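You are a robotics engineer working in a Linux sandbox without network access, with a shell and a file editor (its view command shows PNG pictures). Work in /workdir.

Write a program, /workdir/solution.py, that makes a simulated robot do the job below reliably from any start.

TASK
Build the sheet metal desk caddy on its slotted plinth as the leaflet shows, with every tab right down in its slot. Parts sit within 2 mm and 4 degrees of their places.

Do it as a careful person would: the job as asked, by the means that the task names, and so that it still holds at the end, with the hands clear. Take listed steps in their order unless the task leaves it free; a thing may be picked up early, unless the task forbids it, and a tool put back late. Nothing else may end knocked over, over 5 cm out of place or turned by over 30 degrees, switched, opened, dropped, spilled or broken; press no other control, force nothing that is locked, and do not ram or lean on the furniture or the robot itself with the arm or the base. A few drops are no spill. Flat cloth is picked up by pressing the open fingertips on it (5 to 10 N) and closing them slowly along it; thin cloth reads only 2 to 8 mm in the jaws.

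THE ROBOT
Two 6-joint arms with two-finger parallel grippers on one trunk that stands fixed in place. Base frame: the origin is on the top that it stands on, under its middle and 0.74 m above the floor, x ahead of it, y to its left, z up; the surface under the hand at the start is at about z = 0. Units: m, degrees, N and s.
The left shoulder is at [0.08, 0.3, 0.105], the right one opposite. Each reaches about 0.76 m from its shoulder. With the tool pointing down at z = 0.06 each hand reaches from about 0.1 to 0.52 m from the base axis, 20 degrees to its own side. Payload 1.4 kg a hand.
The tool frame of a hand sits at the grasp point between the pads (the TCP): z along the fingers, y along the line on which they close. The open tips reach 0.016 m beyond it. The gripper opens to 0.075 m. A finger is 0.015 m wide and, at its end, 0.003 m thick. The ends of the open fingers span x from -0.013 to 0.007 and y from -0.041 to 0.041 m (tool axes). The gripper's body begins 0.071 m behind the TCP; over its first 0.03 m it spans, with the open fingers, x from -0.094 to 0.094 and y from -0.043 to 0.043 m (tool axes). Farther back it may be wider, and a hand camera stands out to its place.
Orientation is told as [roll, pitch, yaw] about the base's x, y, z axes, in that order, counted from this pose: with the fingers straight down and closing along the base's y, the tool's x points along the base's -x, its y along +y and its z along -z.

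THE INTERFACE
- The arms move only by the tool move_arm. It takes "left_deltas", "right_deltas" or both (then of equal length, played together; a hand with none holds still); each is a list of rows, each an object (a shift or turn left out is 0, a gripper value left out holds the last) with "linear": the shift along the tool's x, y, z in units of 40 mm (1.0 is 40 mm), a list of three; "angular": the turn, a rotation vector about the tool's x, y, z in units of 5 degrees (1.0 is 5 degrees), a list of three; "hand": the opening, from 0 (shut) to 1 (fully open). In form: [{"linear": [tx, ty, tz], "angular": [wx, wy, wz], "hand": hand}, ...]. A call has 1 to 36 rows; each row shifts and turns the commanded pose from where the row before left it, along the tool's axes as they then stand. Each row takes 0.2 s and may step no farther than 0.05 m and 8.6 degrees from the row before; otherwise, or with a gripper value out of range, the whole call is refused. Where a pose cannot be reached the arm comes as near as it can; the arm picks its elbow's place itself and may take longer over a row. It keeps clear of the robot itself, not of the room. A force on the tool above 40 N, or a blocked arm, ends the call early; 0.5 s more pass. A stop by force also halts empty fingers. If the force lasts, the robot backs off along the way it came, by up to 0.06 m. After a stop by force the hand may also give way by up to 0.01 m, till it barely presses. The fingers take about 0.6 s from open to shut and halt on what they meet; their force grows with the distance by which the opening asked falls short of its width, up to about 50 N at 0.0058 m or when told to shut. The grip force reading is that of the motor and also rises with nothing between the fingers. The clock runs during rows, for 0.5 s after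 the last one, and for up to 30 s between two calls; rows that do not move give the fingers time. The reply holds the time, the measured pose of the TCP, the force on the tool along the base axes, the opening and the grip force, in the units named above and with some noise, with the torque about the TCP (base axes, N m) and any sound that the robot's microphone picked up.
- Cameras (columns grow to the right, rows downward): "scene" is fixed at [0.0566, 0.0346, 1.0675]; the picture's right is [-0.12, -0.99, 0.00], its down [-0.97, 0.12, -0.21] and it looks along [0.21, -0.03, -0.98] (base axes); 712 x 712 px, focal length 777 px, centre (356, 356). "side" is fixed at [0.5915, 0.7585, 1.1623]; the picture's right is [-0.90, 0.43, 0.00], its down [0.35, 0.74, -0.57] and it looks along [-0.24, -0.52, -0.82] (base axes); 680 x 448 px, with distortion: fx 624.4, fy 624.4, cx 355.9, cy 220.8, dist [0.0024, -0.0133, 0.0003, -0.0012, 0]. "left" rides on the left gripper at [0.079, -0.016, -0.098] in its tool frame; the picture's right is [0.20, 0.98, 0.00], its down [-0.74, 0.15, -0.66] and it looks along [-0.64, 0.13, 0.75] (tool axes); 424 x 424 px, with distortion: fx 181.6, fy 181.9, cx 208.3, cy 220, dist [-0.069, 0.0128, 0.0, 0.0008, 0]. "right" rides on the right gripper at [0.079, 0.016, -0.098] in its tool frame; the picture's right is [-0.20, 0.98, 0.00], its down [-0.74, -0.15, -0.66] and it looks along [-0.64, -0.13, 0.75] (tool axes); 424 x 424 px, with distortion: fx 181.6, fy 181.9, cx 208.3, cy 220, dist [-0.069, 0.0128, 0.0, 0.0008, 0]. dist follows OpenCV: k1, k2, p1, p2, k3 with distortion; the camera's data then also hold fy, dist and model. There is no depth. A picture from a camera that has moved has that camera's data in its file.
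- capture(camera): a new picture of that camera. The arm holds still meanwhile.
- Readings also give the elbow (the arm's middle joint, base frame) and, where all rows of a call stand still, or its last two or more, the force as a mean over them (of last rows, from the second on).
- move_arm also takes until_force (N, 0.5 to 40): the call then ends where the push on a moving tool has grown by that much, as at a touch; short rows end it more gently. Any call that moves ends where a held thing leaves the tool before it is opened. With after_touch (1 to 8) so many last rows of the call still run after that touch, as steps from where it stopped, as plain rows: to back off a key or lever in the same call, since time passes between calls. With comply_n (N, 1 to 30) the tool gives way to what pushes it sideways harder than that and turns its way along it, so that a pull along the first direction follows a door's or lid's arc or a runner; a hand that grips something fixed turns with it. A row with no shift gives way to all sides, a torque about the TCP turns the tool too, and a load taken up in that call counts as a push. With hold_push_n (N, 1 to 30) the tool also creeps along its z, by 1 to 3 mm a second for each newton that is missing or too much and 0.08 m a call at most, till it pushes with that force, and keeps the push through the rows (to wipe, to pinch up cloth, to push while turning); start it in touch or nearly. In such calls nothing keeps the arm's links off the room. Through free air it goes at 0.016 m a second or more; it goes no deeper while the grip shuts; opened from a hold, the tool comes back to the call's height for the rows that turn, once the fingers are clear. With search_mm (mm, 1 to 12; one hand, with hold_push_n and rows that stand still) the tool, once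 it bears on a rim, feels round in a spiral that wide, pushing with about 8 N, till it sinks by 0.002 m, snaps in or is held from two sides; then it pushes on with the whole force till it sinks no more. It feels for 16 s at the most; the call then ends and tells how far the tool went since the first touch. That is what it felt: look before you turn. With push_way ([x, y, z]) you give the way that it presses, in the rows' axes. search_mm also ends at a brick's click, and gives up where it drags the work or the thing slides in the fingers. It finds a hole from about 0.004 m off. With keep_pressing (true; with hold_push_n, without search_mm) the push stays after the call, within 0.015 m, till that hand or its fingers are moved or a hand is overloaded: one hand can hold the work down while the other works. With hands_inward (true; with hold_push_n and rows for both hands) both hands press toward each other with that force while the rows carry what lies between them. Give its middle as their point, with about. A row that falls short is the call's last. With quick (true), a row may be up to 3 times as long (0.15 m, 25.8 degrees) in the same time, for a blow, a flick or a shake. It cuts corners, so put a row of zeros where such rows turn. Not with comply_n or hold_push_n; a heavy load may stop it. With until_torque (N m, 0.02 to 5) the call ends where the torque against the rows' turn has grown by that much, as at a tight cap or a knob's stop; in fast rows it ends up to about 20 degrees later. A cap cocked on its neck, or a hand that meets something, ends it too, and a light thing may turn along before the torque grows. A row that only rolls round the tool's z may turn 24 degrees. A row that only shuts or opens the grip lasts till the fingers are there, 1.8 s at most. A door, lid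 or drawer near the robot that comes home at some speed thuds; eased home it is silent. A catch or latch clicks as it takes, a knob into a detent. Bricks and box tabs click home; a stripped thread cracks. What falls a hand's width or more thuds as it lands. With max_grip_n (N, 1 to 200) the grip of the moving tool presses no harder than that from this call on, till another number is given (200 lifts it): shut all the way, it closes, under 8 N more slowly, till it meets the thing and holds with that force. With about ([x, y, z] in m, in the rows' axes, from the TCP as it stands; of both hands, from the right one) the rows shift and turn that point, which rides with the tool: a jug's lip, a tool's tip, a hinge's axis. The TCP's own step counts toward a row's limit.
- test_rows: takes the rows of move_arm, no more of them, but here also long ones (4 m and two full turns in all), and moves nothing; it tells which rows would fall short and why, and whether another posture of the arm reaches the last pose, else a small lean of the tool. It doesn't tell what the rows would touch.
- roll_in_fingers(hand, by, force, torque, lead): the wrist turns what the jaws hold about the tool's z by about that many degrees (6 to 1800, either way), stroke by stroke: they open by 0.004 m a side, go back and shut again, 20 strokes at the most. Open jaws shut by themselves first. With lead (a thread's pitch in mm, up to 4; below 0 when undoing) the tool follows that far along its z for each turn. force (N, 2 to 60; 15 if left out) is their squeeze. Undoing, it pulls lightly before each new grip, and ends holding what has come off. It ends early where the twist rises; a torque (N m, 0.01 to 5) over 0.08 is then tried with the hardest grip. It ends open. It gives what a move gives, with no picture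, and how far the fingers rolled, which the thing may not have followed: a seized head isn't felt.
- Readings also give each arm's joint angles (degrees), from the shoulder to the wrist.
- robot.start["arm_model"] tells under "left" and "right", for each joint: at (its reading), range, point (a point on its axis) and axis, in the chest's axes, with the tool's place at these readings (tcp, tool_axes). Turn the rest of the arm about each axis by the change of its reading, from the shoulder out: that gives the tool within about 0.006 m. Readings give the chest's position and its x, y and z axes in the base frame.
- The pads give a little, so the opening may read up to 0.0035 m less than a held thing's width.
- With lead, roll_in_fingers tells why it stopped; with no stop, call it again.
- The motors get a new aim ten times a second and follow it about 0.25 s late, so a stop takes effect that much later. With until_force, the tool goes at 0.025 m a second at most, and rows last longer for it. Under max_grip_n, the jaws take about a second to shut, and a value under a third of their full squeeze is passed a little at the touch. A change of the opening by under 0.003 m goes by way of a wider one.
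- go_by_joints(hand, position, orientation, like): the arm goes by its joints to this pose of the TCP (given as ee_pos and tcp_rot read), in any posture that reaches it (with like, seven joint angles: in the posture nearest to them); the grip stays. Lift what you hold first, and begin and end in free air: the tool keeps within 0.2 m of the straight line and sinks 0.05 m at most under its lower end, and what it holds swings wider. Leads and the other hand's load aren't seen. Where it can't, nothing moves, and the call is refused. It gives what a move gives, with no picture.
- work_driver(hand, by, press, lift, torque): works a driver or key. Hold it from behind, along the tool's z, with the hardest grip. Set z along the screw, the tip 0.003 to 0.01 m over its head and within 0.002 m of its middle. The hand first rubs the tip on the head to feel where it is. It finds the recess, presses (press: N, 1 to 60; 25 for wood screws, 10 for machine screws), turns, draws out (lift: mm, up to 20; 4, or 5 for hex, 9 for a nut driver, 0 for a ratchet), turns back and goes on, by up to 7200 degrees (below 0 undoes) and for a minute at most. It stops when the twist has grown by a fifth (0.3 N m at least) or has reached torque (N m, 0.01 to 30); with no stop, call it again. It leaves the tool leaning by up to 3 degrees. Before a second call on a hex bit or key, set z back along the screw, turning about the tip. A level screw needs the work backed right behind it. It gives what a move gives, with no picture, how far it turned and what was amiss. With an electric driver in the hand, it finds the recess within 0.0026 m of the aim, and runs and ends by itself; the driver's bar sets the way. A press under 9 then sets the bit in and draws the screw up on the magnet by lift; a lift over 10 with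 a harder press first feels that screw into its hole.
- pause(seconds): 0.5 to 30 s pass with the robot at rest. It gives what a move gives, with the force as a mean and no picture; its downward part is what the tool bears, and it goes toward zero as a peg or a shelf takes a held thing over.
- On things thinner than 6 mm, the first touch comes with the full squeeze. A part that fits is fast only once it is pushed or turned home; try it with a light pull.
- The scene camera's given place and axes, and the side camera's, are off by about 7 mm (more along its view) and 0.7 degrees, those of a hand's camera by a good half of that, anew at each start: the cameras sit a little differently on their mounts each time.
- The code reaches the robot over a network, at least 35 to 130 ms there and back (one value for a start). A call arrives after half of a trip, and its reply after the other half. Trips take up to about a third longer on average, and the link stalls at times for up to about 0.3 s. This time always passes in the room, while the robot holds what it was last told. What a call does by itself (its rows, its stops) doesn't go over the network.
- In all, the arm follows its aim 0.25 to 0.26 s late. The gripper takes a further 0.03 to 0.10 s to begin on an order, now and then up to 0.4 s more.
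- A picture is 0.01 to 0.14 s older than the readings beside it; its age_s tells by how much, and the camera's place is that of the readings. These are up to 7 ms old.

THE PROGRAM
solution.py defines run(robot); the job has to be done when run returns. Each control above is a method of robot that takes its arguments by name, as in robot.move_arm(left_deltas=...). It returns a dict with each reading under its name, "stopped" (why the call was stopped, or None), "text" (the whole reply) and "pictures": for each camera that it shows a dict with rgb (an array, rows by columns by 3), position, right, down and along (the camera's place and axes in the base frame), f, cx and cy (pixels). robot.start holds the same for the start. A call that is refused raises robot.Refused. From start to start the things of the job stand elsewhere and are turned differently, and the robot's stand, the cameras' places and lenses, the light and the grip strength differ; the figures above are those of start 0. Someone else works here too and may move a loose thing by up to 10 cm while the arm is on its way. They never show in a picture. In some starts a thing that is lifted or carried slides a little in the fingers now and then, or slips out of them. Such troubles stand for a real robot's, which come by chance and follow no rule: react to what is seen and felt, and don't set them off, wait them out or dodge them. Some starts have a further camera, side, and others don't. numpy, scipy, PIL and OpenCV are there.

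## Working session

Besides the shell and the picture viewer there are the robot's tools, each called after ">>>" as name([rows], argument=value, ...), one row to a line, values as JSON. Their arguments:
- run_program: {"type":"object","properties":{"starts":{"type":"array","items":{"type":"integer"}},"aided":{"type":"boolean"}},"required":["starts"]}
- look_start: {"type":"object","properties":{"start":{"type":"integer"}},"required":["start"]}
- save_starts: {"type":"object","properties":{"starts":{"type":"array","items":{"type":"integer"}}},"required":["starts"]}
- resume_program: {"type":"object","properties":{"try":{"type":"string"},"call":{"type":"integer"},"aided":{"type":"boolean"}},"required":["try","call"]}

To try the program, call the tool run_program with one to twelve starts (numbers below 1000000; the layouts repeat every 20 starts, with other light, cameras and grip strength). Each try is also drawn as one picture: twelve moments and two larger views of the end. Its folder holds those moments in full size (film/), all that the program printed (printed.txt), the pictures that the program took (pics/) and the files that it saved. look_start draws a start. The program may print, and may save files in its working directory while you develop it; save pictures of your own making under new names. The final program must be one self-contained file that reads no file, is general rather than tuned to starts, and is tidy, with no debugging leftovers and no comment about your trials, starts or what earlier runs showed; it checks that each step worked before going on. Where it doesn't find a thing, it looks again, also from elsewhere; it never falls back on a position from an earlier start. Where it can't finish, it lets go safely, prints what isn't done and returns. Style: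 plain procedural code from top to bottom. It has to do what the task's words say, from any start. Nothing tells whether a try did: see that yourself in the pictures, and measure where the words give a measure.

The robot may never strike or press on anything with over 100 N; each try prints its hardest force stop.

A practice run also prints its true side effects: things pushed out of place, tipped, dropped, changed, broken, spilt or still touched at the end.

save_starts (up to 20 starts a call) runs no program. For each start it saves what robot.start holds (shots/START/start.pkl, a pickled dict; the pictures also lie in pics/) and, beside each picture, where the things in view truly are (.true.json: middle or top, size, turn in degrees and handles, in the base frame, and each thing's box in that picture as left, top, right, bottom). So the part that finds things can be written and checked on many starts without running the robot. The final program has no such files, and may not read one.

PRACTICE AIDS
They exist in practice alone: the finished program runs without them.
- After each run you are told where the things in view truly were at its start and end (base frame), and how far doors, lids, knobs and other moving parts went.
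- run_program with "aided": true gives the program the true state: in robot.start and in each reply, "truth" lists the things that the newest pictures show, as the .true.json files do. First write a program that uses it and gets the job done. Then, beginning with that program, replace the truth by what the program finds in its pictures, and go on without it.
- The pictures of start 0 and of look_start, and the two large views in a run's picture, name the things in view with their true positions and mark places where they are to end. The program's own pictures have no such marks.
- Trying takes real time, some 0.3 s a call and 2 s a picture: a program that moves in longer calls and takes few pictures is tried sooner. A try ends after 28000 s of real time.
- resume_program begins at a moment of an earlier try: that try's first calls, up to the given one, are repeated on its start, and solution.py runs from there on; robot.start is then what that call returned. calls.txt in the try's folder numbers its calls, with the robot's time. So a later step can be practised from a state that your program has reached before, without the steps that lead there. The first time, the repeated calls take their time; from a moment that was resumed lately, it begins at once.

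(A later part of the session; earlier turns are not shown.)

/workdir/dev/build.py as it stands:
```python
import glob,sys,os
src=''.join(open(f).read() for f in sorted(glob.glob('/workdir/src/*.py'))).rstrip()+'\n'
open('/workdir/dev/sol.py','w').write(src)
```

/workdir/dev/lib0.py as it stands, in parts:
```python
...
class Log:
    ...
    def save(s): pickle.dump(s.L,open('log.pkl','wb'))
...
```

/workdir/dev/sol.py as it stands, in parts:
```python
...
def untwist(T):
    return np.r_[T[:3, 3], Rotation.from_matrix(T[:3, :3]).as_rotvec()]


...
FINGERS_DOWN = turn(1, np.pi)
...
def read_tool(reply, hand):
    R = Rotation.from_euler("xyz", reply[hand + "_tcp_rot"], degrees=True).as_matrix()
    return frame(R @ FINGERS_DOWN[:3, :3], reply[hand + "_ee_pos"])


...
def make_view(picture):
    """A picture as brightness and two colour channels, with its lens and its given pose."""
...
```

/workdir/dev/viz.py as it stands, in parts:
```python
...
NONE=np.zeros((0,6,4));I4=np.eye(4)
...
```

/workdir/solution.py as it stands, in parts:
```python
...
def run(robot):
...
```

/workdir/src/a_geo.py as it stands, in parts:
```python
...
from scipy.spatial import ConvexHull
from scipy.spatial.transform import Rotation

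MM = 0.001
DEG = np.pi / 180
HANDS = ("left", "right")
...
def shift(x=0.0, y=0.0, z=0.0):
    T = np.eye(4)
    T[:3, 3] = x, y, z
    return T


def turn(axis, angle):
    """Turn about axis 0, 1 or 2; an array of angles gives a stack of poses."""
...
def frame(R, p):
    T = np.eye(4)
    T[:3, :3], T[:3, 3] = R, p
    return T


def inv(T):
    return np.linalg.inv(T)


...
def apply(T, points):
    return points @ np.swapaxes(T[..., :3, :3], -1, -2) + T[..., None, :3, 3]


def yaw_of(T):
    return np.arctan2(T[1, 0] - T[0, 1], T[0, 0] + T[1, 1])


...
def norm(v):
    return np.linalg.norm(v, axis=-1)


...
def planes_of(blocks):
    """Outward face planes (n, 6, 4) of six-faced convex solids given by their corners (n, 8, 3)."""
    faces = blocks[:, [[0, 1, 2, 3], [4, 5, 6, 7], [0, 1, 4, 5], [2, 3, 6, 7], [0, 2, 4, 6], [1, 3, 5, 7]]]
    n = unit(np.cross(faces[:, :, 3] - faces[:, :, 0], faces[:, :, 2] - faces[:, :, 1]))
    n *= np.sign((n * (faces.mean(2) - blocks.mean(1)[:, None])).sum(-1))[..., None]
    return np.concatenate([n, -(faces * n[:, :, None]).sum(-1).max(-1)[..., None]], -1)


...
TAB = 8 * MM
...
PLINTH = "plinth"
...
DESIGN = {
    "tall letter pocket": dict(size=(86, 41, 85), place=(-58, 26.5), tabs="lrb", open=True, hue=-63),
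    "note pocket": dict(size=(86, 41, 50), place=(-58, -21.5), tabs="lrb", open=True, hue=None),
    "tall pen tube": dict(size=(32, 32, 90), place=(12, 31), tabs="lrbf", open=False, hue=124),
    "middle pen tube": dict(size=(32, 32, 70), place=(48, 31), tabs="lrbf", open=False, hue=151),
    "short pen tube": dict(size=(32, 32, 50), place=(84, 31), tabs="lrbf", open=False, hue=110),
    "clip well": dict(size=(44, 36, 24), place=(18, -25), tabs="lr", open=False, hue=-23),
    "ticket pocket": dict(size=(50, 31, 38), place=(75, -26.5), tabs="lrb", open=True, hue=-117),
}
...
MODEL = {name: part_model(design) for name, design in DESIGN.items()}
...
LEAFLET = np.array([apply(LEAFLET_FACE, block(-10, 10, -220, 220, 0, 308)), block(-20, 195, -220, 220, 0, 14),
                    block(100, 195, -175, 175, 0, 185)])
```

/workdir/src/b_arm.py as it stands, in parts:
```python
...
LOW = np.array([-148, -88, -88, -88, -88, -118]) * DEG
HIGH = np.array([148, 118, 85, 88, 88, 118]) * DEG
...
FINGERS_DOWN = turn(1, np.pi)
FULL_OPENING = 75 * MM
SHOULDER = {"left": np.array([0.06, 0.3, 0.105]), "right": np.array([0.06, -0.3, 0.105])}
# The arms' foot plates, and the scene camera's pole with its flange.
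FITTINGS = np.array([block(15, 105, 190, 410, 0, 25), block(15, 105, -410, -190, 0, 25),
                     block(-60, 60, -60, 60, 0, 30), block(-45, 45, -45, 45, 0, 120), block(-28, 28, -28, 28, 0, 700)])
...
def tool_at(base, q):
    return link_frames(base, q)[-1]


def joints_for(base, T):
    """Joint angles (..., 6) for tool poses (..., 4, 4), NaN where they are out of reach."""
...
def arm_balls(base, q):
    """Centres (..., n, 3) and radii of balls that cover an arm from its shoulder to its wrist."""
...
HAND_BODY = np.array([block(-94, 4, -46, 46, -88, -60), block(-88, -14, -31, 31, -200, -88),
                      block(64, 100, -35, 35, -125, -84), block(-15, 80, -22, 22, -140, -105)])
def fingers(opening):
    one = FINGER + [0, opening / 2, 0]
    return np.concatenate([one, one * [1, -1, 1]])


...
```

```bash
cd /workdir && cat > src/e_room.py <<'E'
# ---------------------------------------------------------------- keeping clear of things

def reachable(arm, q, margin=3 * DEG):
    """Whether true joint angles (..., 6) lie within the arm's ranges, away from its weak postures."""
    asked = q - arm["offsets"]
    return (((asked > LOW + margin) & (asked < HIGH - margin)).all(-1) & (asked[..., 2] > -62 * DEG + margin)
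            & (np.abs(asked[..., 4]) < 68 * DEG - margin) & (np.abs(asked[..., 0]) < 135 * DEG))


def leaned_out(arm, T, margin=3 * DEG):
    """Joint angles for each tool pose (n, 4, 4), the tool leaning outward as far as the wrist needs it."""
    bearing = turn(2, np.arctan2(T[:, 1, 3] - arm["base"][1], T[:, 0, 3] - arm["base"][0]))
    poses = bearing @ turn(1, -np.arange(0, 50, 2.0)[:, None] * DEG) @ inv(bearing) @ T
    poses[..., :3, 3] = T[:, :3, 3]
    q = joints_for(arm["base"], poses)
    fine = reachable(arm, q, margin)
    return np.where(fine.any(0)[:, None], q[fine.argmax(0), np.arange(len(T))], np.nan)


def raised(T, rises):
    poses = np.repeat(T[None], len(rises), 0)
    poses[:, 2, 3] += rises
    return poses


def hand_solids(opening):
    return np.concatenate([fingers(opening), HAND_BODY])


def surroundings(job, hand, without=()):
    """What an arm has to keep clear of: balls (centre and radius), solids and the walls' places."""
    balls = [np.c_[apply(pose, MODEL[name]["cloud"]),
                   np.full(len(MODEL[name]["cloud"]), 1 * MM if name in job["placed"] or name == PLINTH else 4 * MM)]
             for name, pose in job["pose"].items() if name not in without]
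    solids = list(FITTINGS)
    if PLINTH in job["pose"]:
        solids.append(apply(job["pose"][PLINTH], MODEL[PLINTH]["hull"]))
    if job["leaflet"] is not None:
        solids += list(apply(job["leaflet"], LEAFLET))
        rim = np.concatenate([np.linspace(LEAFLET[0][a], LEAFLET[0][b], 30) for a, b in ((0, 1), (1, 3), (2, 3))])
        balls.append(np.c_[apply(job["leaflet"], rim), np.zeros(len(rim))])
    other = job["right" if hand == "left" else "left"]
    q = np.r_[other["rest"]]
    balls.append(np.c_[arm_balls(other["base"], q)] + [0, 0, 0, 0.01])
    corners = apply(tool_at(other["base"], q), hand_solids(FULL_OPENING).reshape(-1, 3))
    balls.append(np.c_[corners, np.full(len(corners), 0.025)])
    balls.append(np.array([[0, 0, z, 0.03] for z in np.arange(0.1, 0.6, 0.025)]))
    return dict(balls=np.concatenate(balls), planes=planes_of(np.array(solids)), sides=job["sides"])


def ball_gaps(poses, planes, balls):
    """For each pose, how far solids given in its frame are from the balls (p, 4) or (n, p, 4), up to 50 mm."""
    balls = np.broadcast_to(balls, (len(poses),) + balls.shape[-2:])
    local = (balls[..., :3] - poses[:, None, :3, 3]) @ poses[:, :3, :3]
    which, near = np.nonzero((np.abs(local - [0, 0, -0.04]) < np.array([0.15, 0.11, 0.2]) + balls[..., 3:]).all(-1))
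    outside = np.c_[local[which, near], np.ones(len(near))] @ planes.reshape(-1, 4).T
    gaps = np.full(len(poses), 0.05)
    np.minimum.at(gaps, which, outside.reshape(len(near), len(planes), 6).max(2).min(1) - balls[which, near, 3])
    return gaps


def clearance(arm, q, opening, room, load=None):
    """The least gap to the room, for each of these postures (n, 6), of the arm and of a load's corners."""
    T = tool_at(arm["base"], q)
    solids = hand_solids(opening) if load is None else np.concatenate([hand_solids(opening), load[None]])
    planes = planes_of(solids)
    centres, radii = arm_balls(arm["base"], q)
    own = np.concatenate([centres[:, :5], np.broadcast_to(radii[:5, None], (len(q), 5, 1))], -1)
    near = room["balls"][norm(room["balls"][:, None, :3] - T[::4, :3, 3]).min(1) < 0.34]
    gaps = [ball_gaps(T, planes, near), ball_gaps(T, planes, own)]
    tall = room["balls"][room["balls"][:, 2] + room["balls"][:, 3] > centres[:, 2:, 2].min() - 0.1]
    gaps.append((norm(centres[:, 2:, None] - tall[:, :3]) - tall[:, 3] - radii[2:, None]).min((1, 2)))
    points = np.concatenate([apply(T, solids.reshape(-1, 3)), centres[:, 3:]], 1)
    sizes = np.r_[np.zeros(8 * len(solids)), radii[3:]]
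    walls = np.stack([points[..., 2], 0.72 - points[..., 0], points[..., 0] + 0.25,
                      points[..., 1] - room["sides"][0], room["sides"][1] - points[..., 1]]).min(0)
    outside = np.tensordot(points, room["planes"][..., :3], (2, 2)) + room["planes"][..., 3]
    gaps.append((np.minimum(walls, outside.max(3).min(2)) - sizes).min(1))
    return np.min(gaps, 0)


def lengths(arm, q):
    """How far the tool goes from each posture to the next, a turn counting as at a lever of 0.25 m."""
    T = tool_at(arm["base"], q)
    cosine = ((T[1:, :3, :3] * T[:-1, :3, :3]).sum((1, 2)) - 1) / 2
    return np.maximum(norm(np.diff(T[:, :3, 3], axis=0)), 0.25 * np.arccos(np.clip(cosine, -1, 1)))


def filled(arm, route, pace):
    """A route's postures with others between them, no farther apart than pace."""
    path = [route[0]]
    for a, b in zip(route, route[1:]):
        count = int(np.ceil(8 * lengths(arm, np.linspace(a, b, 9)).max() / pace))
        path += list(np.linspace(a, b, max(count, 1) + 1)[1:])
    return np.array(path)


def find_route(arm, start, goal, opening, room, load=None):
    """Postures that lead from start to goal through free air, or None."""
    rises = np.array([0.02, 0.04, 0.065, 0.09, 0.12, 0.16])
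    climbs = []
    for q in (start, goal):
        steps = np.vstack([q, leaned_out(arm, raised(tool_at(arm["base"], q), rises))])
        climbs.append(steps[:np.r_[np.abs(np.diff(steps, axis=0)).max(1) < 1, False].argmin() + 1])
    routes = []
    for up, down in itertools.product(*({min(n, len(climb)) for n in (1, 3, 5, 7)} for climb in climbs)):
        a, b = climbs[0][up - 1], climbs[1][down - 1]
        vias = [[]]
        for posture in (PARK, PARK + np.array([0, 25, -25, 0, 0, 0]) * DEG):
            vias += [[np.r_[yaw, posture[1:5], roll] for yaw, roll in stops] for stops in (
                [((a[0] + b[0]) / 2, (a[5] + b[5]) / 2)], [(a[0], a[5]), (b[0], b[5])],
                [(a[0], a[5]), (0, a[5]), (0, b[5]), (b[0], b[5])])]
        vias += [[np.r_[a[:5], b[5]]], [np.r_[b[:5], a[5]]], [np.r_[b[0], a[1:]]], [np.r_[a[0], b[1:]]]]
        routes += [np.array([*climbs[0][:up], *via, *climbs[1][:down][::-1]]) for via in vias]
    routes.sort(key=lambda route: (np.abs(np.diff(route, axis=0)) @ [1, 1, 1, 0.4, 0.4, 0.2]).sum())
    ends = clearance(arm, np.array([start, goal]), opening, room, load) - 1.5 * MM
    for roomy in (0.028, 0.012):
        for route in routes:
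            for pace in (0.06, 0.012):
                path = filled(arm, route, pace)
                gone = np.r_[0, np.cumsum(lengths(arm, path))]
                need = np.minimum(np.minimum(ends[0] + 0.1 * gone, ends[1] + 0.1 * (gone[-1] - gone)), roomy)
                if (clearance(arm, path, opening, room, load) < need).any():
                    break
            else:
                return route[1:]
    return None


E
cat > src/f_plan.py <<'E'
# ---------------------------------------------------------------- choosing grasps and places

LIFT = 20 * MM
HOVER = TAB + 3 * MM
SPARE = 10 * MM


def grasps_of(model):
    """Ways to hold a part: the tool's poses in its frame, the widths held and how awkward they are."""
    w, d, h = model["size"]
    ex, ey, up = np.eye(3)
    holds = [(np.zeros(3), n, width, 0.0) for n, width in ((ex, w), (ey, d))
             if width <= 50 and not (model["open"] and n[1])]
    for a, b, n in model["walls"]:
        for along in {-0.28, 0, 0.28} if norm(b - a) > 60 else {0}:
            point = (a + b) / 2 + along * (b - a) - n
            holds.append((point, n, 2, 0.3 + norm(point) / 50))
    poses, widths, costs = [], [], []
    for (point, n, width, cost), side, lean in itertools.product(holds, (1, -1), range(-180, 180, 15)):
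        if 60 < abs(lean) < 120 and abs(lean) != 90:
            continue
        y = side * n
        z = -up * np.cos(lean * DEG) + np.cross(y, up) * np.sin(lean * DEG)
        depth = min(12, h / 2 - 3)
        height = h / 2 if abs(lean) == 90 else h - depth if abs(lean) < 90 else depth
        pose = frame(np.c_[np.cross(y, z), y, z], (point + height * up - 7 * z) * MM)
        own = np.c_[model["cloud"], np.full(len(model["cloud"]), 1 * MM)]
        if min(ball_gaps(pose[None], planes_of(hand_solids(width * MM + 2 * gap)), own)[0]
               for gap in (4 * MM, SPARE)) > 2.5 * MM:
            poses.append(pose)
            widths.append(width * MM)
            costs.append(cost + (min(abs(lean), 180 - abs(lean), 50) / 45) ** 2)
    return dict(poses=np.array(poses), widths=np.array(widths), costs=np.array(costs))


def seats(job, name):
    """The poses in which a part sits in its slots."""
    model = MODEL[name]
    return job["pose"][PLINTH] @ model["seat"] @ turn(2, np.arange(model["turns"]) * 2 * np.pi / model["turns"])


def staging(job, name, seat):
    """The pose beside its neighbours from which a part slides in over its slots."""
    aside = job["pose"][PLINTH][:3, :2] @ DESIGN[name]["aside"] * MM
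    return shift(aside[0], aside[1], LIFT + 2 * MM) @ seat


def way_out(arm, T, margin=3 * DEG):
    """Postures from a grasp up to where the fingertips are clear of the part."""
    return leaned_out(arm, raised(T, np.array([0, 0.01, LIFT, 0.028, 0.036])), margin)


def strain(arm, q):
    """How near postures (..., 6) come to the ends of the joints' ranges."""
    asked = q - arm["offsets"]
    slack = np.minimum(asked - np.maximum(LOW, np.array([-180, -180, -62, -180, -68, -180]) * DEG), HIGH - asked)
    return np.exp(-slack / (5 * DEG)).sum(-1) + 0.5 * q[..., 4] ** 2


def access(job, hand, name, room, pose, grasp, width, seat, margin=3 * DEG):
    """How awkward it is to take or leave a part at a pose with a grasp: infinite where it can't be done."""
    arm, model = job[hand], MODEL[name]
    T = pose @ grasp
    exact = joints_for(arm["base"], raised(T, np.array([0, HOVER + 2 * MM if seat else 4 * MM])))
    out = way_out(arm, T, margin)
    if not reachable(arm, exact, margin).all() or np.isnan(out).any():
        return np.inf
    own = np.c_[apply(pose, model["cloud"]), np.full(len(model["cloud"]), 1 * MM)]
    opened = width + 2 * (4 * MM if seat else SPARE)
    gaps = [clearance(arm, out, opened, dict(room, balls=np.r_[room["balls"], own])).min()]
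    if gaps[0] < 2 * MM:
        return np.inf
    load = apply(inv(grasp), model["hull"])
    if seat:
        stage = leaned_out(arm, (staging(job, name, pose) @ grasp)[None], margin)
        if np.isnan(stage).any():
            return np.inf
        gaps += [clearance(arm, np.r_[exact, stage], width, room).min(), clearance(arm, stage, width, room, load)[0]]
    else:
        gaps += [clearance(arm, out[:3], width, room).min(), clearance(arm, out[2:3], width, room, load)[0]]
    if min(gaps) < 2 * MM:
        return np.inf
    return strain(arm, exact).max() + 0.6 * np.exp(-(min(gaps) - 2 * MM) / (4 * MM))


def free_spots(job, name, rests):
    """Poses, for each of these ways to lie, in which the part could be put down on the bare table."""
    room = surroundings(job, "left", [name])
    places = np.array(list(itertools.product(np.arange(0.1, 0.5, 0.04), np.arange(-0.44, 0.45, 0.04), [0.0])))
    low = room["balls"][room["balls"][:, 2] < 0.11]
    gaps = np.minimum(norm(places[:, None, :2] - low[:, :2]).min(1),
                      (np.tensordot(places + [0, 0, 0.005], room["planes"][..., :3], (1, 2))
                       + room["planes"][..., 3]).max(2).min(1))
    spots, costs = [], []
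    for rest in rests:
        slack = gaps - norm(apply(rest, MODEL[name]["hull"])[:, :2]).max()
        for place, gap in zip(places[slack > 0.02], slack[slack > 0.02]):
            spots += list(shift(*place) @ turn(2, np.arange(0, 360, 30) * DEG) @ rest)
            costs += [np.exp(-gap / 0.03)] * 12
    return np.array(spots).reshape(-1, 4, 4), np.array(costs)


def rough_access(job, poses, grasps):
    """Like access, but by reach and the table alone, for each pose, hand and grasp."""
    costs = np.full((len(poses), 2, len(grasps["poses"])), np.inf)
    for g, (grasp, width) in enumerate(zip(grasps["poses"], grasps["widths"])):
        T = poses @ grasp
        lowest = (T[:, 2, :3] @ hand_solids(width + 2 * SPARE).reshape(-1, 3).T).min(1) + T[:, 2, 3]
        some = np.nonzero((lowest > 3 * MM) & (np.abs(T[:, 2, 1]) < 0.1))[0]
        for h, hand in enumerate(HANDS):
            q = joints_for(job[hand]["base"], T[some])
            fine = reachable(job[hand], q, 5 * DEG)
            costs[some[fine], h, g] = strain(job[hand], q[fine])
    return costs


def plan_part(job, name, held=None):
    """The next step toward a part's seat, by way of the table where no one grasp takes it there.

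    Gives the hand, the grasp, its width, where the part goes and whether that is its seat; or None.
    With held, that is (hand, grasp, width), only the place is chosen.
    """
    model, grasps = MODEL[name], grasps_of(MODEL[name])
    count, margin = len(grasps["poses"]), (3 if held is None else 1) * DEG
    rooms = [surroundings(job, hand, [name]) for hand in HANDS]
    goals = seats(job, name)
    if held is None:
        first, here = grasps, job["pose"][name]
        taking = rough_access(job, here[None], grasps)[0]
        for h, g in np.argwhere(np.isfinite(taking)):
            taking[h, g] = access(job, HANDS[h], name, rooms[h], here, grasps["poses"][g], grasps["widths"][g], False)
            taking[h, g] += grasps["costs"][g] + 2 * job["failed"].count((name, HANDS[h], g))
    else:
        first = dict(poses=held[1][None], widths=[held[2]], costs=np.zeros(1))
        taking = np.array([[0 if hand == held[0] else np.inf] for hand in HANDS])
    checked = {}

    def exact(poses, s, h, of, g, seat):
        key = (poses[s].tobytes(), h, of["poses"][g].tobytes())
        if key not in checked:
            checked[key] = access(job, HANDS[h], name, rooms[h], poses[s], of["poses"][g], of["widths"][g], seat,
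                                  margin if of is first else 3 * DEG)
        return checked[key]

    def seating(of, allowed):
        costs = np.full((len(goals), 2, len(of["poses"])), np.inf)
        for (h, g), s in itertools.product(np.argwhere(allowed), range(len(goals))):
            if of["poses"][g][2, 2] < -0.4:
                costs[s, h, g] = exact(goals, s, h, of, g, True) + of["costs"][g]
        return costs

    def step(h, g, pose, seat):
        return dict(hand=HANDS[h], index=g, grasp=first["poses"][g], width=first["widths"][g], pose=pose, seat=seat)

    direct = seating(first, np.isfinite(taking)) + taking
    if direct.min() < (6 if held is None else np.inf):
        s, h, g = np.unravel_index(direct.argmin(), direct.shape)
        return step(h, g, goals[s], True)
    final = seating(grasps, np.ones((2, count), bool)).min(0)
    for rests in (model["rests"][:1], model["rests"]):
        spots, crowding = free_spots(job, name, rests)
        reach = rough_access(job, spots, grasps)
        leaving = reach if held is None else rough_access(job, spots, first)
        for _ in range(400):
            to_go = final
            for _ in range(2 if len(rests) > 1 else 1):
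                onward = (reach + to_go).min((1, 2)) + crowding + 3
                to_go = np.minimum(final, (reach + onward[:, None, None]).min(0) + grasps["costs"])
            onward = reach + to_go
            total = taking + leaving + (onward.min((1, 2)) + crowding + 3)[:, None, None]
            if not total.size or not total.min() < direct.min():
                break
            s, h, g = np.unravel_index(total.argmin(), total.shape)
            h2, g2 = np.unravel_index(onward[s].argmin(), final.shape)
            now, then = exact(spots, s, h, first, g, False), exact(spots, s, h2, grasps, g2, False)
            if now <= leaving[s, h, g] and then <= reach[s, h2, g2]:
                return step(h, g, spots[s], False)
            leaving[s, h, g], reach[s, h2, g2] = now, then
    if np.isfinite(direct.min()):
        s, h, g = np.unravel_index(direct.argmin(), direct.shape)
        return step(h, g, goals[s], True)
    return None


E
python - <<'E'
p='/workdir/src/a_geo.py';s=open(p).read()
for k,a in (('place=(-58, 26.5), ','(0, 0)'),('place=(-58, -21.5), ','(0, -10)'),('place=(12, 31), ','(8, 0)'),('place=(48, 31), ','(12, 0)'),('place=(84, 31), ','(12, 0)'),('place=(18, -25), ','(6, -4)'),('place=(75, -26.5), ','(6, -4)')):
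    s=s.replace(k,k+'aside=%s, '%a)
open(p,'w').write(s)
p='/workdir/src/b_arm.py';s=open(p).read()
s=s.replace("FULL_OPENING = 75 * MM\n","FULL_OPENING = 75 * MM\nPARK = np.array([0, -28, 5, 72, 0, 0]) * DEG\n")
open(p,'w').write(s)
E
cat > dev/t16.py <<'E'
from viz import *
import time
def truth(s):
    tr={t['name']:t for c in ('scene','left','right','side') if os.path.exists(f'shots/{s}/pics/000_{c}.true.json') for t in json.load(open(f'shots/{s}/pics/000_{c}.true.json'))['things']}
    return tr
import os
tT=lambda t:shift(*t['centre'][:2],0)@turn(2,t['yaw']*DEG)
def fake(s,rng):
    tr=truth(s)
    job=dict(placed=[],failed=[],pose={n:tT(tr[n])@shift(z=TAB) for n in DESIGN if n in tr},leaflet=tT(tr['leaflet'])@turn(2,np.pi/2)@shift(-.09))
    job['pose'][PLINTH]=tT(tr['slotted plinth'])@shift(z=.018)
    ys=[T[1,3] for T in job['pose'].values()];job['sides']=(min(-.5,min(ys)-.12),max(.52,max(ys)+.14))
    for h in HANDS: job[h]=dict(base=SHOULDER[h],offsets=rng.normal(size=6)*np.array([1.3,.5,.5,2.5,1.3,3.5])*DEG,rest=PARK+[(.4 if h=='left' else -.4),0,0,0,0,0])
    return job
if __name__=='__main__':
  for n in DESIGN: print(n,len(grasps_of(MODEL[n])['poses']))
  rng=np.random.default_rng(0)
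  for s in range(int(sys.argv[1]),int(sys.argv[2])):
    job=fake(s,rng);out=[]
    for n in DESIGN:
        txt=''
        if n in job['pose']:
          for k in range(4):
            t0=time.time();p=plan_part(job,n);t1=time.time()
            if p is None: txt+=' NONE';break
            arm=job[p['hand']];room=surroundings(job,p['hand'],[n]);G=p['grasp']
            a=way_out(arm,job['pose'][n]@G)
            b=leaned_out(arm,(staging(job,n,p['pose'])@G)[None])[0] if p['seat'] else way_out(arm,p['pose']@G)[2]
            r0=find_route(arm,arm['rest'],a[-1],p['width']+.02,surroundings(job,p['hand']))
            r=find_route(arm,a[2],b,p['width'],room,apply(inv(G),MODEL[n]['hull']))
            txt+=' %s%s%d'%(p['hand'][0],'w' if p['width']<.01 else 'a',np.degrees(np.arctan2(G[2,0],-G[2,2])).round())+('!0' if r0 is None else '')+('!1' if r is None else '')+'(%.0f,%.0f)'%(t1-t0,time.time()-t1)
            job['pose'][n]=p['pose']
            if p['seat']: break
        job['pose'][n]=seats(job,n)[0];job['placed'].append(n);out.append(txt)
    print(s,' |'.join(out),flush=True)
E
python dev/t16.py 0 20
```

```text
tall letter pocket 96
note pocket 96
tall pen tube 80
middle pen tube 80
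short pen tube 80
clip well 104
ticket pocket 84
0  lw0(1,1) | rw-15!0(1,9) | ra0(1,0) | la0(1,0) | ra0(1,1) | lw-15(1,2) | ra0(2,0) lw0!0(1,10)
1  rw0!0(1,6) | rw-15(1,1) | ra-15(1,1) | la15(1,0) | ra-15(1,7) | lw-30!0(1,6) | ra0(8,1) lw-15!0(1,8)
2  lw0(1,0) | rw0(1,0) | ra0(1,0) | la0(2,0) | ra-15!0(1,8) | lw-15(1,1) | rw-15(1,0)
3  lw-30!0(1,6) | rw0(1,5) | ra0(1,0) | ra0!0(2,10) | ra0(1,0) | rw-15!0(2,15) | rw-45(1,1)
4  lw-15(1,1) | rw-15(1,2) | ra0(1,0) | la-15(1,2) | ra15(1,1) | lw-15!0(2,9) | lw15!0(1,8)
5  rw-15!0(1,7) | rw-15(1,2) | ra0!1(1,7) | ra-30!0!1(1,14) | NONE | lw-15!0(1,16) | NONE
6  lw-15(1,0) | rw0(4,0) rw-15(1,0) | ra-15!0(1,7) | la-15(1,1) | ra0(1,0) | lw-15(1,6) | rw-30(1,1)
7  lw0(1,0) | rw-15(1,2) | ra-15(1,0) | ra-15!0(1,10) | ra-15(1,0) | lw-15!0(1,8) | NONE
8  lw-15(1,0) | rw-15(1,1) | ra-15(1,0) | ra0!0(2,13) | ra0(1,0) | rw-15!0(1,15) | rw-45(1,1)
9  lw0(3,3) lw-15(1,0) | rw-15(1,1) | ra0(1,4) | la15!1(1,9) | ra0!1(1,10) | lw-15(1,0) | rw0(1,0)
10  rw-15!0(1,6) | rw-15(1,0) | ra0(1,0) | la-30(1,0) | ra0(1,2) | lw-15!0(1,4) | NONE
11  lw0(1,0) | rw-15(1,6) | ra0(1,1) | la0(1,1) | ra0(1,0) | lw-15(1,1) | rw-45(1,0)
12  lw0(1,1) | rw0(1,0) | ra-15(1,0) | la0(1,0) | ra-15(1,6) | lw-15(1,0) | rw0(1,0)
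13  rw-15!0(1,6) | rw-15(1,3) | ra0(1,2) | ra-15!0!1(1,13) | ra0(1,0) | NONE | rw-30(0,1)
Still running in the background as job /tmp/bash_jobs.1000/3fabafd3fc24 (pid 1907).
```

```bash
cd /workdir && kill -- -$(cat /tmp/bash_jobs.1000/3fabafd3fc24/pid); cat > dev/t17.py <<'E'
from t16 import *
rng=np.random.default_rng(0)
job=fake(0,rng);n='note pocket';p=plan_part(job,n);arm=job[p['hand']];G=p['grasp']
a=way_out(arm,job['pose'][n]@G);print(np.degrees(a));room=surroundings(job,p['hand'])
print(clearance(arm,np.array([arm['rest'],*a]),.022,room)*1000)
c=leaned_out(arm,raised(tool_at(arm['base'],a[-1]),np.array([0.02, 0.04, 0.065, 0.09, 0.12, 0.16])));print(np.degrees(c),clearance(arm,c[np.isfinite(c[:,0])],.022,room)*1000)
path=filled(arm,[arm['rest'],a[-1]],.03);print(clearance(arm,path,.022,room)*1000)
import cProfile,pstats
cProfile.run("find_route(arm,arm['rest'],a[-1],.022,room)",'/tmp/p');pstats.Stats('/tmp/p').sort_stats('cumtime').print_stats(14)
E
python dev/t17.py | cut -c1-170
```

```text
[[  3.324  37.356 -18.694  71.339   0.    105.324]
 [  3.324  37.183 -20.688  73.505   0.    105.324]
 [  3.324  37.107 -22.837  75.73    0.    105.324]
 [  3.324  37.123 -24.68   77.557   0.    105.324]
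 [  3.324  37.211 -26.643  79.432   0.    105.324]]
[50.     6.761  7.     7.     7.    11.   ]
[[  3.249  35.285 -27.922  80.646   0.193 105.253]
 [  3.095  31.23  -25.585  78.385   0.595 105.126]
 [  3.016  30.135 -29.312  81.217   0.803 105.072]
 [  2.853  27.034 -29.542  80.571   1.233 104.982]
 [  2.684  24.872 -32.308  81.522   1.681 104.919]
 [  2.333  19.428 -31.087  77.795   2.623 104.887]] [21.118 31.32  42.541 50.    50.    50.   ]
[50.    50.    50.    50.    50.    50.    50.    50.    50.    50.    50.    50.    50.    34.418 11.   ]
Mon Dec 21 17:17:03 2026    /tmp/p

         510916 function calls in 9.281 seconds

   Ordered by: cumulative time
   List reduced from 155 to 14 due to restriction <14>

   ncalls  tottime  percall  cumtime  percall filename:lineno(function)
        1    0.000    0.000    9.281    9.281 {built-in method builtins.exec}
        1    0.000    0.000    9.281    9.281 <string>:1(<module>)
        1    0.037    0.037    9.281    9.281 /workdir/dev/sol.py:826(find_route)
      353    1.769    0.005    7.178    0.020 /workdir/dev/sol.py:790(clearance)
    24204    3.104    0.000    3.104    0.000 {method 'reduce' of 'numpy.ufunc' objects}
     4451    0.031    0.000    2.213    0.000 /workdir/dev/sol.py:74(norm)
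      352    0.110    0.000    1.861    0.005 /workdir/dev/sol.py:817(filled)
      706    0.687    0.001    1.849    0.003 /workdir/dev/sol.py:779(ball_gaps)
     3392    0.172    0.000    1.387    0.000 /workdir/dev/sol.py:810(lengths)
     4454    0.014    0.000    1.254    0.000 {method 'max' of 'numpy.ndarray' objects}
     4100    0.457    0.000    1.071    0.000 /workdir/dev/sol.py:252(link_frames)
     3747    0.014    0.000    0.986    0.000 /workdir/dev/sol.py:261(tool_at)
```

```bash
cd /workdir && python - <<'E'
p='/workdir/src/e_room.py';s=open(p).read()
s=s.replace('''    near = room["balls"][norm(room["balls"][:, None, :3] - T[::4, :3, 3]).min(1) < 0.34]
''','''    near = room["balls"][np.abs(room["balls"][:, :2] - T[:, :2, 3].mean(0)).max(1) < 0.28 + np.ptp(T[:, :2, 3], axis=0).max()]
''')
old=s[s.index("def ball_gaps("):s.index("def clearance(")]
new='''def outside(planes, points):
    """How far points (n, 3) lie outside the nearest of these solids."""
    flat = planes.transpose(1, 0, 2).reshape(-1, 4)
    return (flat[:, :3] @ points.T + flat[:, 3:]).reshape(6, len(planes), len(points)).max(0).min(0)


def ball_gaps(poses, planes, balls):
    """For each pose, how far solids given in its frame are from the balls (p, 4) or (n, p, 4), up to 50 mm."""
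    balls = np.broadcast_to(balls, (len(poses),) + balls.shape[-2:])
    local = (balls[..., :3] - poses[:, None, :3, 3]) @ poses[:, :3, :3]
    x, y, z, radius = *np.moveaxis(local, -1, 0), balls[..., 3]
    near = np.nonzero((np.abs(x) < 0.14 + radius) & (np.abs(y) < 0.12 + radius) & (np.abs(z + 0.04) < 0.2 + radius))
    gaps = np.full(len(poses), 0.05)
    np.minimum.at(gaps, near[0], outside(planes, local[near]) - radius[near])
    return gaps


'''
s=s.replace(old,new)
s=s.replace('''    tall = room["balls"][room["balls"][:, 2] + room["balls"][:, 3] > centres[:, 2:, 2].min() - 0.1]
    gaps.append((norm(centres[:, 2:, None] - tall[:, :3]) - tall[:, 3] - radii[2:, None]).min((1, 2)))
''','''    tall = room["balls"][room["balls"][:, 2] + room["balls"][:, 3] > centres[:, 2:, 2].min() - 0.09]
    gaps.append(((cdist(centres[:, 2:].reshape(-1, 3), tall[:, :3]) - tall[:, 3]).min(1).reshape(len(q), -1) - radii[2:]).min(1))
''')
s=s.replace('''    outside = np.tensordot(points, room["planes"][..., :3], (2, 2)) + room["planes"][..., 3]
    gaps.append((np.minimum(walls, outside.max(3).min(2)) - sizes).min(1))
''','''    gaps.append((np.minimum(walls, outside(room["planes"], points.reshape(-1, 3)).reshape(walls.shape)) - sizes).min(1))
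''')
open(p,'w').write(s)
p='/workdir/src/f_plan.py';s=open(p).read()
s=s.replace('''    gaps = np.minimum(norm(places[:, None, :2] - low[:, :2]).min(1),
                      (np.tensordot(places + [0, 0, 0.005], room["planes"][..., :3], (1, 2))
                       + room["planes"][..., 3]).max(2).min(1))
''','''    gaps = np.minimum(cdist(places[:, :2], low[:, :2]).min(1), outside(room["planes"], places + [0, 0, 5 * MM]))
''')
open(p,'w').write(s)
p='/workdir/src/a_geo.py';s=open(p).read()
s=s.replace("from scipy.spatial.transform","from scipy.spatial.distance import cdist\nfrom scipy.spatial.transform")
open(p,'w').write(s)
E
export OMP_NUM_THREADS=1 OPENBLAS_NUM_THREADS=1; python dev/build.py; (timeout 500 python dev/t16.py 0 10 | tail -n +8 > /tmp/a.txt &  sleep 2; timeout 500 python dev/t16.py 10 20 | tail -n +8 > /tmp/b.txt; wait); cat /tmp/a.txt /tmp/b.txt
```

```text
0  lw0(1,0) | rw-15(1,2) | ra0(1,0) | la0(1,0) | ra0(1,0) | lw-15(1,1) | ra0(2,0) lw0(1,1)
1  rw0(1,0) | rw-15(1,1) | ra-15(1,1) | la15(1,0) | ra-15(1,4) | lw-30(1,0) | ra0(6,1) lw-15(1,1)
2  lw0(1,0) | rw0(1,0) | ra0(1,0) | la0(1,0) | ra-15(1,1) | lw-15(1,0) | rw-15(1,0)
3  lw-30(1,0) | rw0(1,2) | ra0(1,0) | ra0(1,1) | ra0(1,0) | rw-15(1,3) | rw-45(0,0)
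4  lw-15(1,0) | rw-15(1,1) | ra0(1,0) | la-15(1,1) | ra15(1,1) | lw-15(1,0) | lw15(1,0)
5  rw-15(1,0) | rw-15(1,1) | ra0!1(1,4) | ra-30!1(1,3) | NONE | lw-15(1,3) | NONE
6  lw-15(1,0) | rw0(3,0) rw-15(1,0) | ra-15(1,0) | la-15(1,1) | ra0(1,0) | lw-15(1,2) | rw-30(0,0)
7  lw0(1,0) | rw-15(1,1) | ra-15(1,0) | ra-15(1,0) | ra-15(1,0) | lw-15(1,1) | NONE
8  lw-15(1,0) | rw-15(1,0) | ra-15(1,0) | ra0(1,2) | ra0(1,0) | rw-15(1,3) | rw-45(1,1)
9  lw0(2,2) lw-15(1,0) | rw-15(1,0) | ra0(1,2) | la15(1,3) | ra0!1(1,4) | lw-15(1,0) | rw0(1,0)
10  rw-15(1,0) | rw-15(1,0) | ra0(1,0) | la-30(1,0) | ra0(1,1) | lw-15(1,0) | ra0(9,0) lw0(1,1)
11  lw0(3,0) lw0(1,0) | rw-15(1,4) | ra0(1,1) | la-15(1,1) | ra0(1,0) | lw-15(1,1) | rw-45(1,0)
12  lw-15(1,0) | rw0(1,0) | ra-15(1,0) | la0(1,0) | ra-15(1,4) | lw-15(1,0) | rw0(1,0)
13  rw-15(1,0) | rw-15(1,2) | ra0(1,0) | ra-15!1(1,5) | ra0(1,0) | NONE | rw-30(1,1)
14  rw0(1,0) | rw0(1,1) | ra0(1,0) | la-30(1,0) | NONE | NONE | ra0(4,0) rw0(1,1)
15  lw-15(1,0) | rw0(1,1) | la-30(1,0) | la-15(1,1) | ra0(1,0) | NONE | rw-30(1,0)
16  lw-30(1,0) | rw-15(1,0) | ra-15(1,0) | la15(1,1) | ra-15(1,0) | NONE | ra15(7,0) rw0(1,0)
17  lw-30(1,0) | rw-15(1,0) | ra-15(1,0) | la-30(1,0) | ra0(1,1) | rw-15(1,0) | rw0(1,1)
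18  lw0(2,3) rw-15(1,3) | rw0(1,3) | ra0(1,1) | ra-15(1,0) | ra0(1,1) | rw-15(1,2) | NONE
19  lw0(0,0) | rw0(2,0) lw-15(1,2) | ra-15(1,0) | la0(1,1) | ra-30(1,0) | lw-15(1,3) | rw-30(0,0)
```

```bash
cd /workdir && cat > dev/t18.py <<'E'
from t16 import *
rng=np.random.default_rng(0)
for s,n in ((5,'short pen tube'),(5,'ticket pocket'),(7,'ticket pocket'),(13,'clip well'),(14,'short pen tube'),(14,'clip well'),(15,'clip well'),(16,'clip well'),(18,'ticket pocket')):
    job=fake(s,rng)
    for h in HANDS: job[h]['offsets']*=0
    for m in DESIGN:
        if m==n: break
        job['pose'][m]=seats(job,m)[0];job['placed'].append(m)
    g=grasps_of(MODEL[n]);P=job['pose'][n];S=seats(job,n)
    print(s,n,'part',P[:2,3],round(yaw_of(P)/DEG),'seat',S[0][:2,3],round(yaw_of(S[0])/DEG),'leaflet',job['leaflet'][:2,3],job['sides'])
    for h in HANDS:
        room=surroundings(job,h,[n])
        a=[access(job,h,n,room,P,G,w,False) for G,w in zip(g['poses'],g['widths'])]
        b=[access(job,h,n,room,s_,G,w,True) for G,w in zip(g['poses'],g['widths']) for s_ in S[:1] if G[2,2]<-.4]
        print('   ',h,'picks',np.isfinite(a).sum(),'places',np.isfinite(b).sum())
        if not np.isfinite(b).sum():
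            L=[]
            for G,w in zip(g['poses'],g['widths']):
                if G[2,2]>-.4: continue
                ex=joints_for(job[h]['base'],raised(S[0]@G,np.array([0,.013])))
                if reachable(job[h],ex).all():
                    c=[clearance(job[h],ex,w+.008,r).min()/MM for r in (room,surroundings(dict(job,leaflet=None),h,[n]))]
                    L.append((round(min(c),1),round(c[1],1),round(w/MM),round(np.degrees(np.arctan2(G[2,0],-G[2,2]))),(G[:2,3]/MM).round().tolist()))
            print('       ',len(L),[tuple(float(x) if not isinstance(x,list) else x for x in l) for l in sorted(L)[::-1][:4]])
E
python dev/t18.py
```

```text
5 short pen tube part [ 0.162 -0.203] -178 seat [ 0.092 -0.138] -179 leaflet [ 0.389 -0.201] (np.float64(-0.622), 0.52)
    left picks 0 places 0
        13 [(4.0, 4.0, 32.0, 0.0, [0.0, 0.0]), (-4.6, -4.6, 32.0, -15.0, [-2.0, 0.0]), (-6.7, -6.7, 32.0, 15.0, [-2.0, 0.0]), (-6.7, -6.7, 32.0, -30.0, [0.0, -3.0])]
    right picks 0 places 6
5 ticket pocket part [ 0.182 -0.502] 101 seat [ 0.1   -0.081] -179 leaflet [ 0.389 -0.201] (np.float64(-0.622), 0.52)
    left picks 0 places 0
        13 [(1.5, 1.5, 2.0, -15.0, [2.0, 14.0]), (0.5, 0.5, 2.0, -45.0, [-24.0, -6.0]), (0.1, 0.1, 2.0, -15.0, [-2.0, 14.0]), (0.1, 0.1, 2.0, -60.0, [-24.0, -8.0])]
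    right picks 18 places 0
        15 [(1.9, 1.9, 2.0, 0.0, [-24.0, -2.0]), (1.6, 1.6, 2.0, -15.0, [-24.0, 0.0]), (1.5, 1.5, 2.0, -15.0, [2.0, 14.0]), (1.2, 1.2, 2.0, 15.0, [-24.0, -3.0])]
7 ticket pocket part [ 0.148 -0.221] -168 seat [ 0.402 -0.073] 3 leaflet [ 0.525 -0.034] (-0.5, 0.52)
    left picks 0 places 0
        6 [(1.6, 1.6, 2.0, -15.0, [-24.0, 0.0]), (0.1, 0.1, 2.0, -15.0, [-2.0, 14.0]), (-1.6, -1.6, 2.0, -30.0, [-3.0, 14.0]), (-2.2, -2.2, 50.0, -30.0, [0.0, 3.0])]
    right picks 4 places 6
13 clip well part [0.467 0.255] -176 seat [ 0.325 -0.175] -89 leaflet [ 0.489 -0.048] (np.float64(-0.659), 0.52)
    left picks 19 places 0
        11 [(-0.1, -0.1, 2.0, -30.0, [-3.0, -17.0]), (-4.3, -4.3, 44.0, 45.0, [0.0, -5.0]), (-6.1, -6.1, 44.0, 30.0, [0.0, -3.0]), (-8.0, -8.0, 44.0, -45.0, [0.0, -5.0])]
    right picks 0 places 3
14 short pen tube part [ 0.01  -0.175] -115 seat [ 0.18  -0.044] 90 leaflet [ 0.433 -0.128] (-0.5, 0.52)
    left picks 0 places 3
    right picks 0 places 3
14 clip well part [ 0.094 -0.108] 3 seat [ 0.236 -0.11 ] 90 leaflet [ 0.433 -0.128] (-0.5, 0.52)
    left picks 3 places 2
    right picks 0 places 1
15 clip well part [0.144 0.218] -82 seat [ 0.31  -0.009] -62 leaflet [0.487 0.086] (-0.5, np.float64(0.627))
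    left picks 0 places 2
    right picks 0 places 4
16 clip well part [0.494 0.257] -54 seat [ 0.36  -0.156] 62 leaflet [ 0.525 -0.055] (np.float64(-0.63), 0.52)
    left picks 13 places 0
        11 [(-7.0, -7.0, 2.0, -30.0, [21.0, 3.0]), (-8.9, -8.9, 36.0, -60.0, [6.0, 0.0]), (-9.5, -9.5, 2.0, -30.0, [3.0, 17.0]), (-9.6, -9.6, 36.0, 45.0, [5.0, 0.0])]
    right picks 0 places 1
18 ticket pocket part [ 0.193 -0.207] -38 seat [ 0.398 -0.081] 66 leaflet [ 0.483 -0.046] (np.float64(-0.5429999999999999), 0.52)
    left picks 1 places 2
    right picks 2 places 2
```

```bash
cd /workdir && cat > solution.py <<'E'
import sys,os
sys.path.insert(0,'/workdir/dev')
from sol import *
from lib0 import Log,torpy
import pickle
def run(robot):
    R=Log(robot);last=[robot.start]
    def rows_for(h,route):
        arm=dict(base=SHOULDER[h]);q0=joints_for(SHOULDER[h],read_tool(last[0],h))
        P=tool_at(SHOULDER[h],filled(arm,[q0,*route],.033))
        return [{'linear':list(map(float,d[:3]/.04)),'angular':list(map(float,d[3:]/DEG/5))} for d in (untwist(inv(a)@b) for a,b in zip(P,P[1:]))]
    def go(h,*route,hand=None):
        rows=rows_for(h,route)
        if hand is not None: rows[0]['hand']=hand
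        while rows: last[0]=R.move_arm(**{h+'_deltas':rows[:36]});rows=rows[36:]
    try:
        for h in HANDS:
            go(h,joints_for(SHOULDER[h],shift(.34,SHOULDER[h][1],.155)@FINGERS_DOWN),PARK)
        h='left';out=[]
        go(h,joints_for(SHOULDER[h],shift(.26,.3,.16)@FINGERS_DOWN))
        for roll in (0,45,70,90,110):
          for lean in (-30,0,15):
            txt=''
            for r in (.16,.14,.125,.11,.095):
                T=shift(.06+r,.3,.03)@turn(1,lean*DEG)@turn(2,roll*DEG)@FINGERS_DOWN
                q=joints_for(SHOULDER[h],T);arm=dict(base=SHOULDER[h],offsets=np.zeros(6))
                if not reachable(arm,q,0): txt+=' --';continue
                qm=joints_for(SHOULDER[h],shift(.28,.3,.1)@turn(2,roll*DEG)@FINGERS_DOWN)
                rows=rows_for(h,[qm,q])
                o=R.test_rows(left_deltas=rows[:36]);out.append((roll,lean,r,q,len(rows),o['text']))
                c,rad=arm_balls(SHOULDER[h],q[None]);g=ball_gaps(T[None],planes_of(hand_solids(.075)),np.c_[c[0,:5],rad[:5]])[0]
                txt+=' %.0f:%d'%(g*1000,len(o['text']))
            print(roll,lean,txt)
        pickle.dump(out,open('tr.pkl','wb'))
        go('left',PARK)
        # the right camera looks at the left hand
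        X=inv(read_tool(robot.start,'right'))@make_view(robot.start['pictures']['right'])['pose']
        go('right',np.array([60,-35,25,5,0,0])*DEG)
        for roll in (-110,-60,0,60,110):
            q=joints_for(SHOULDER['left'],shift(.25,.03,.15)@turn(2,-55*DEG+roll*DEG)@FINGERS_DOWN)
            go('left',q,hand=.4);R.capture(camera='right')
    finally: R.save()
E
python - <<'E'
import sys;sys.path.insert(0,'/workdir/dev')
from viz import *
for q in ([60,-35,25,5,0,0],[55,-45,35,25,0,0],[55,-55,50,20,0,0],[58,-60,60,5,0,0]):
    T=tool_at(SHOULDER['right'],np.array(q)*DEG);d=pickle.load(open('/workdir/shots/0/start.pkl','rb'))
    X=inv(read_tool(d,'right'))@make_view(d['pictures']['right'])['pose'];print(q,T[:3,3],(T@X)[:3,3],(T@X)[:3,2],arm_balls(SHOULDER['right'],np.array(q)*DEG)[0][5])
E
```

```text
[60, -35, 25, 5, 0, 0] [ 0.231 -0.003  0.4  ] [ 0.171 -0.075  0.312] [0.463 0.536 0.706] [-0.006 -0.414  0.321]
[55, -45, 35, 25, 0, 0] [ 0.223 -0.067  0.289] [ 0.143 -0.153  0.238] [0.623 0.657 0.426] [-0.036 -0.437  0.292]
[55, -55, 50, 20, 0, 0] [ 0.211 -0.084  0.233] [ 0.131 -0.171  0.182] [0.623 0.657 0.426] [-0.053 -0.461  0.256]
[58, -60, 60, 5, 0, 0] [ 0.204 -0.069  0.232] [ 0.134 -0.151  0.162] [0.541 0.614 0.575] [-0.051 -0.477  0.237]
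```

```bash
cd /workdir && python - <<'E'
import sys;sys.path.insert(0,'/workdir/dev')
from viz import *
for q in ([58,-40,30,50,0,0],[58,-35,25,55,0,0],[58,-45,35,55,0,0]):
    T=tool_at(SHOULDER['right'],np.array(q)*DEG);d=pickle.load(open('/workdir/shots/0/start.pkl','rb'))
    X=inv(read_tool(d,'right'))@make_view(d['pictures']['right'])['pose'];print(q,T[:3,3],(T@X)[:3,3],(T@X)[:3,2],arm_balls(SHOULDER['right'],np.array(q)*DEG)[0][5])
for roll in (-110,-60,0,60,110): print(np.degrees(joints_for(SHOULDER['left'],shift(.29,.07,.15)@turn(2,-45*DEG+roll*DEG)@FINGERS_DOWN)))
E
sed -i 's/np.array(\[60,-35,25,5,0,0\])/np.array([58,-40,30,50,0,0])/; s/shift(.25,.03,.15)@turn(2,-55\*DEG/shift(.29,.07,.15)@turn(2,-45*DEG/; s/for roll in (-110,-60,0,60,110):/for roll in (-100,-50,0,50,100):/' solution.py
```

```text
[58, -40, 30, 50, 0, 0] [ 0.186 -0.099  0.221] [ 0.105 -0.199  0.224] [0.638 0.77  0.008] [-0.019 -0.427  0.307]
[58, -35, 25, 55, 0, 0] [ 0.186 -0.098  0.222] [ 0.106 -0.197  0.236] [ 0.637  0.767 -0.079] [-0.01  -0.411  0.321]
[58, -45, 35, 55, 0, 0] [ 0.168 -0.128  0.192] [ 0.087 -0.227  0.207] [ 0.637  0.767 -0.079] [-0.028 -0.441  0.292]
[-52.592   9.139  -0.987  81.848  -0.    102.408]
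[-51.262  17.491 -11.364  83.873  -0.     53.738]
[-45.     22.354 -17.98   85.626   0.      0.   ]
[-38.738  17.491 -11.364  83.873   0.    -53.738]
[ -37.408    9.139   -0.987   81.848    0.    -102.408]
```

>>> run_program(starts=[0])

```text
start 0: the program ran to its end; ended at 30 s after 90 calls; force stops 0; side effects: none; picture: runs/006_start0/film.png
truly, at the start (base frame, m): slotted plinth middle [0.247, 0.019, 0.009], turned -28.0 degrees; tall letter pocket middle [0.359, 0.397, 0.047], turned -65.0 degrees; note pocket middle [0.519, -0.236, 0.029], turned 78.0 degrees; tall pen tube middle [0.291, -0.234, 0.049], turned 64.0 degrees; middle pen tube middle [0.287, 0.218, 0.039], turned -174.0 degrees; short pen tube middle [0.422, -0.326, 0.029], turned -33.0 degrees; clip well middle [0.212, 0.222, 0.016], turned -75.0 degrees; ticket pocket middle [0.41, -0.165, 0.023], turned 133.0 degrees; leaflet middle [0.57, 0.094, 0.133], turned -87.0 degrees
truly, at the end (base frame, m): slotted plinth middle [0.247, 0.019, 0.009], turned -28.0 degrees; tall letter pocket middle [0.359, 0.397, 0.047], turned -65.0 degrees; note pocket middle [0.519, -0.236, 0.029], turned 78.0 degrees; tall pen tube middle [0.291, -0.234, 0.049], turned 64.0 degrees; middle pen tube middle [0.287, 0.218, 0.039], turned -174.0 degrees; short pen tube middle [0.422, -0.326, 0.029], turned -33.0 degrees; clip well middle [0.212, 0.222, 0.016], turned -75.0 degrees; ticket pocket middle [0.41, -0.165, 0.023], turned 133.0 degrees; leaflet middle [0.57, 0.094, 0.133], turned -87.0 degrees
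0 -30  -51:244 -69:165 -69:168 -61:168 -54:171
0 0  -15:21 -35:240 -46:245 -46:243 -46:243
0 15  -0:21 -12:21 -16:242 -20:240 -25:244
45 -30  -26:21 -34:21 -32:242 -40:246 -46:172
45 0  11:21 -2:21 -13:21 -23:21 -33:243
45 15  21:21 8:21 -2:21 -12:21 -22:21
70 -30  -22:21 -31:248 -35:248 -39:172 -45:176
70 0  -1:21 -18:21 -25:243 -36:244 -42:248
70 15  27:21 8:21 -6:21 -20:243 -33:244
90 -30  -16:21 -31:248 -39:253 -47:172 -54:180
90 0  5:21 -13:21 -25:244 -32:248 -47:168
90 15  34:21 14:21 -0:21 -15:243 -30:244
110 -30  -22:21 -32:251 -39:172 -47:176 -54:180
110 0  -4:21 -21:243 -26:243 -40:248 -52:168
110 15  24:21 6:21 -9:21 -23:243 -37:248
```

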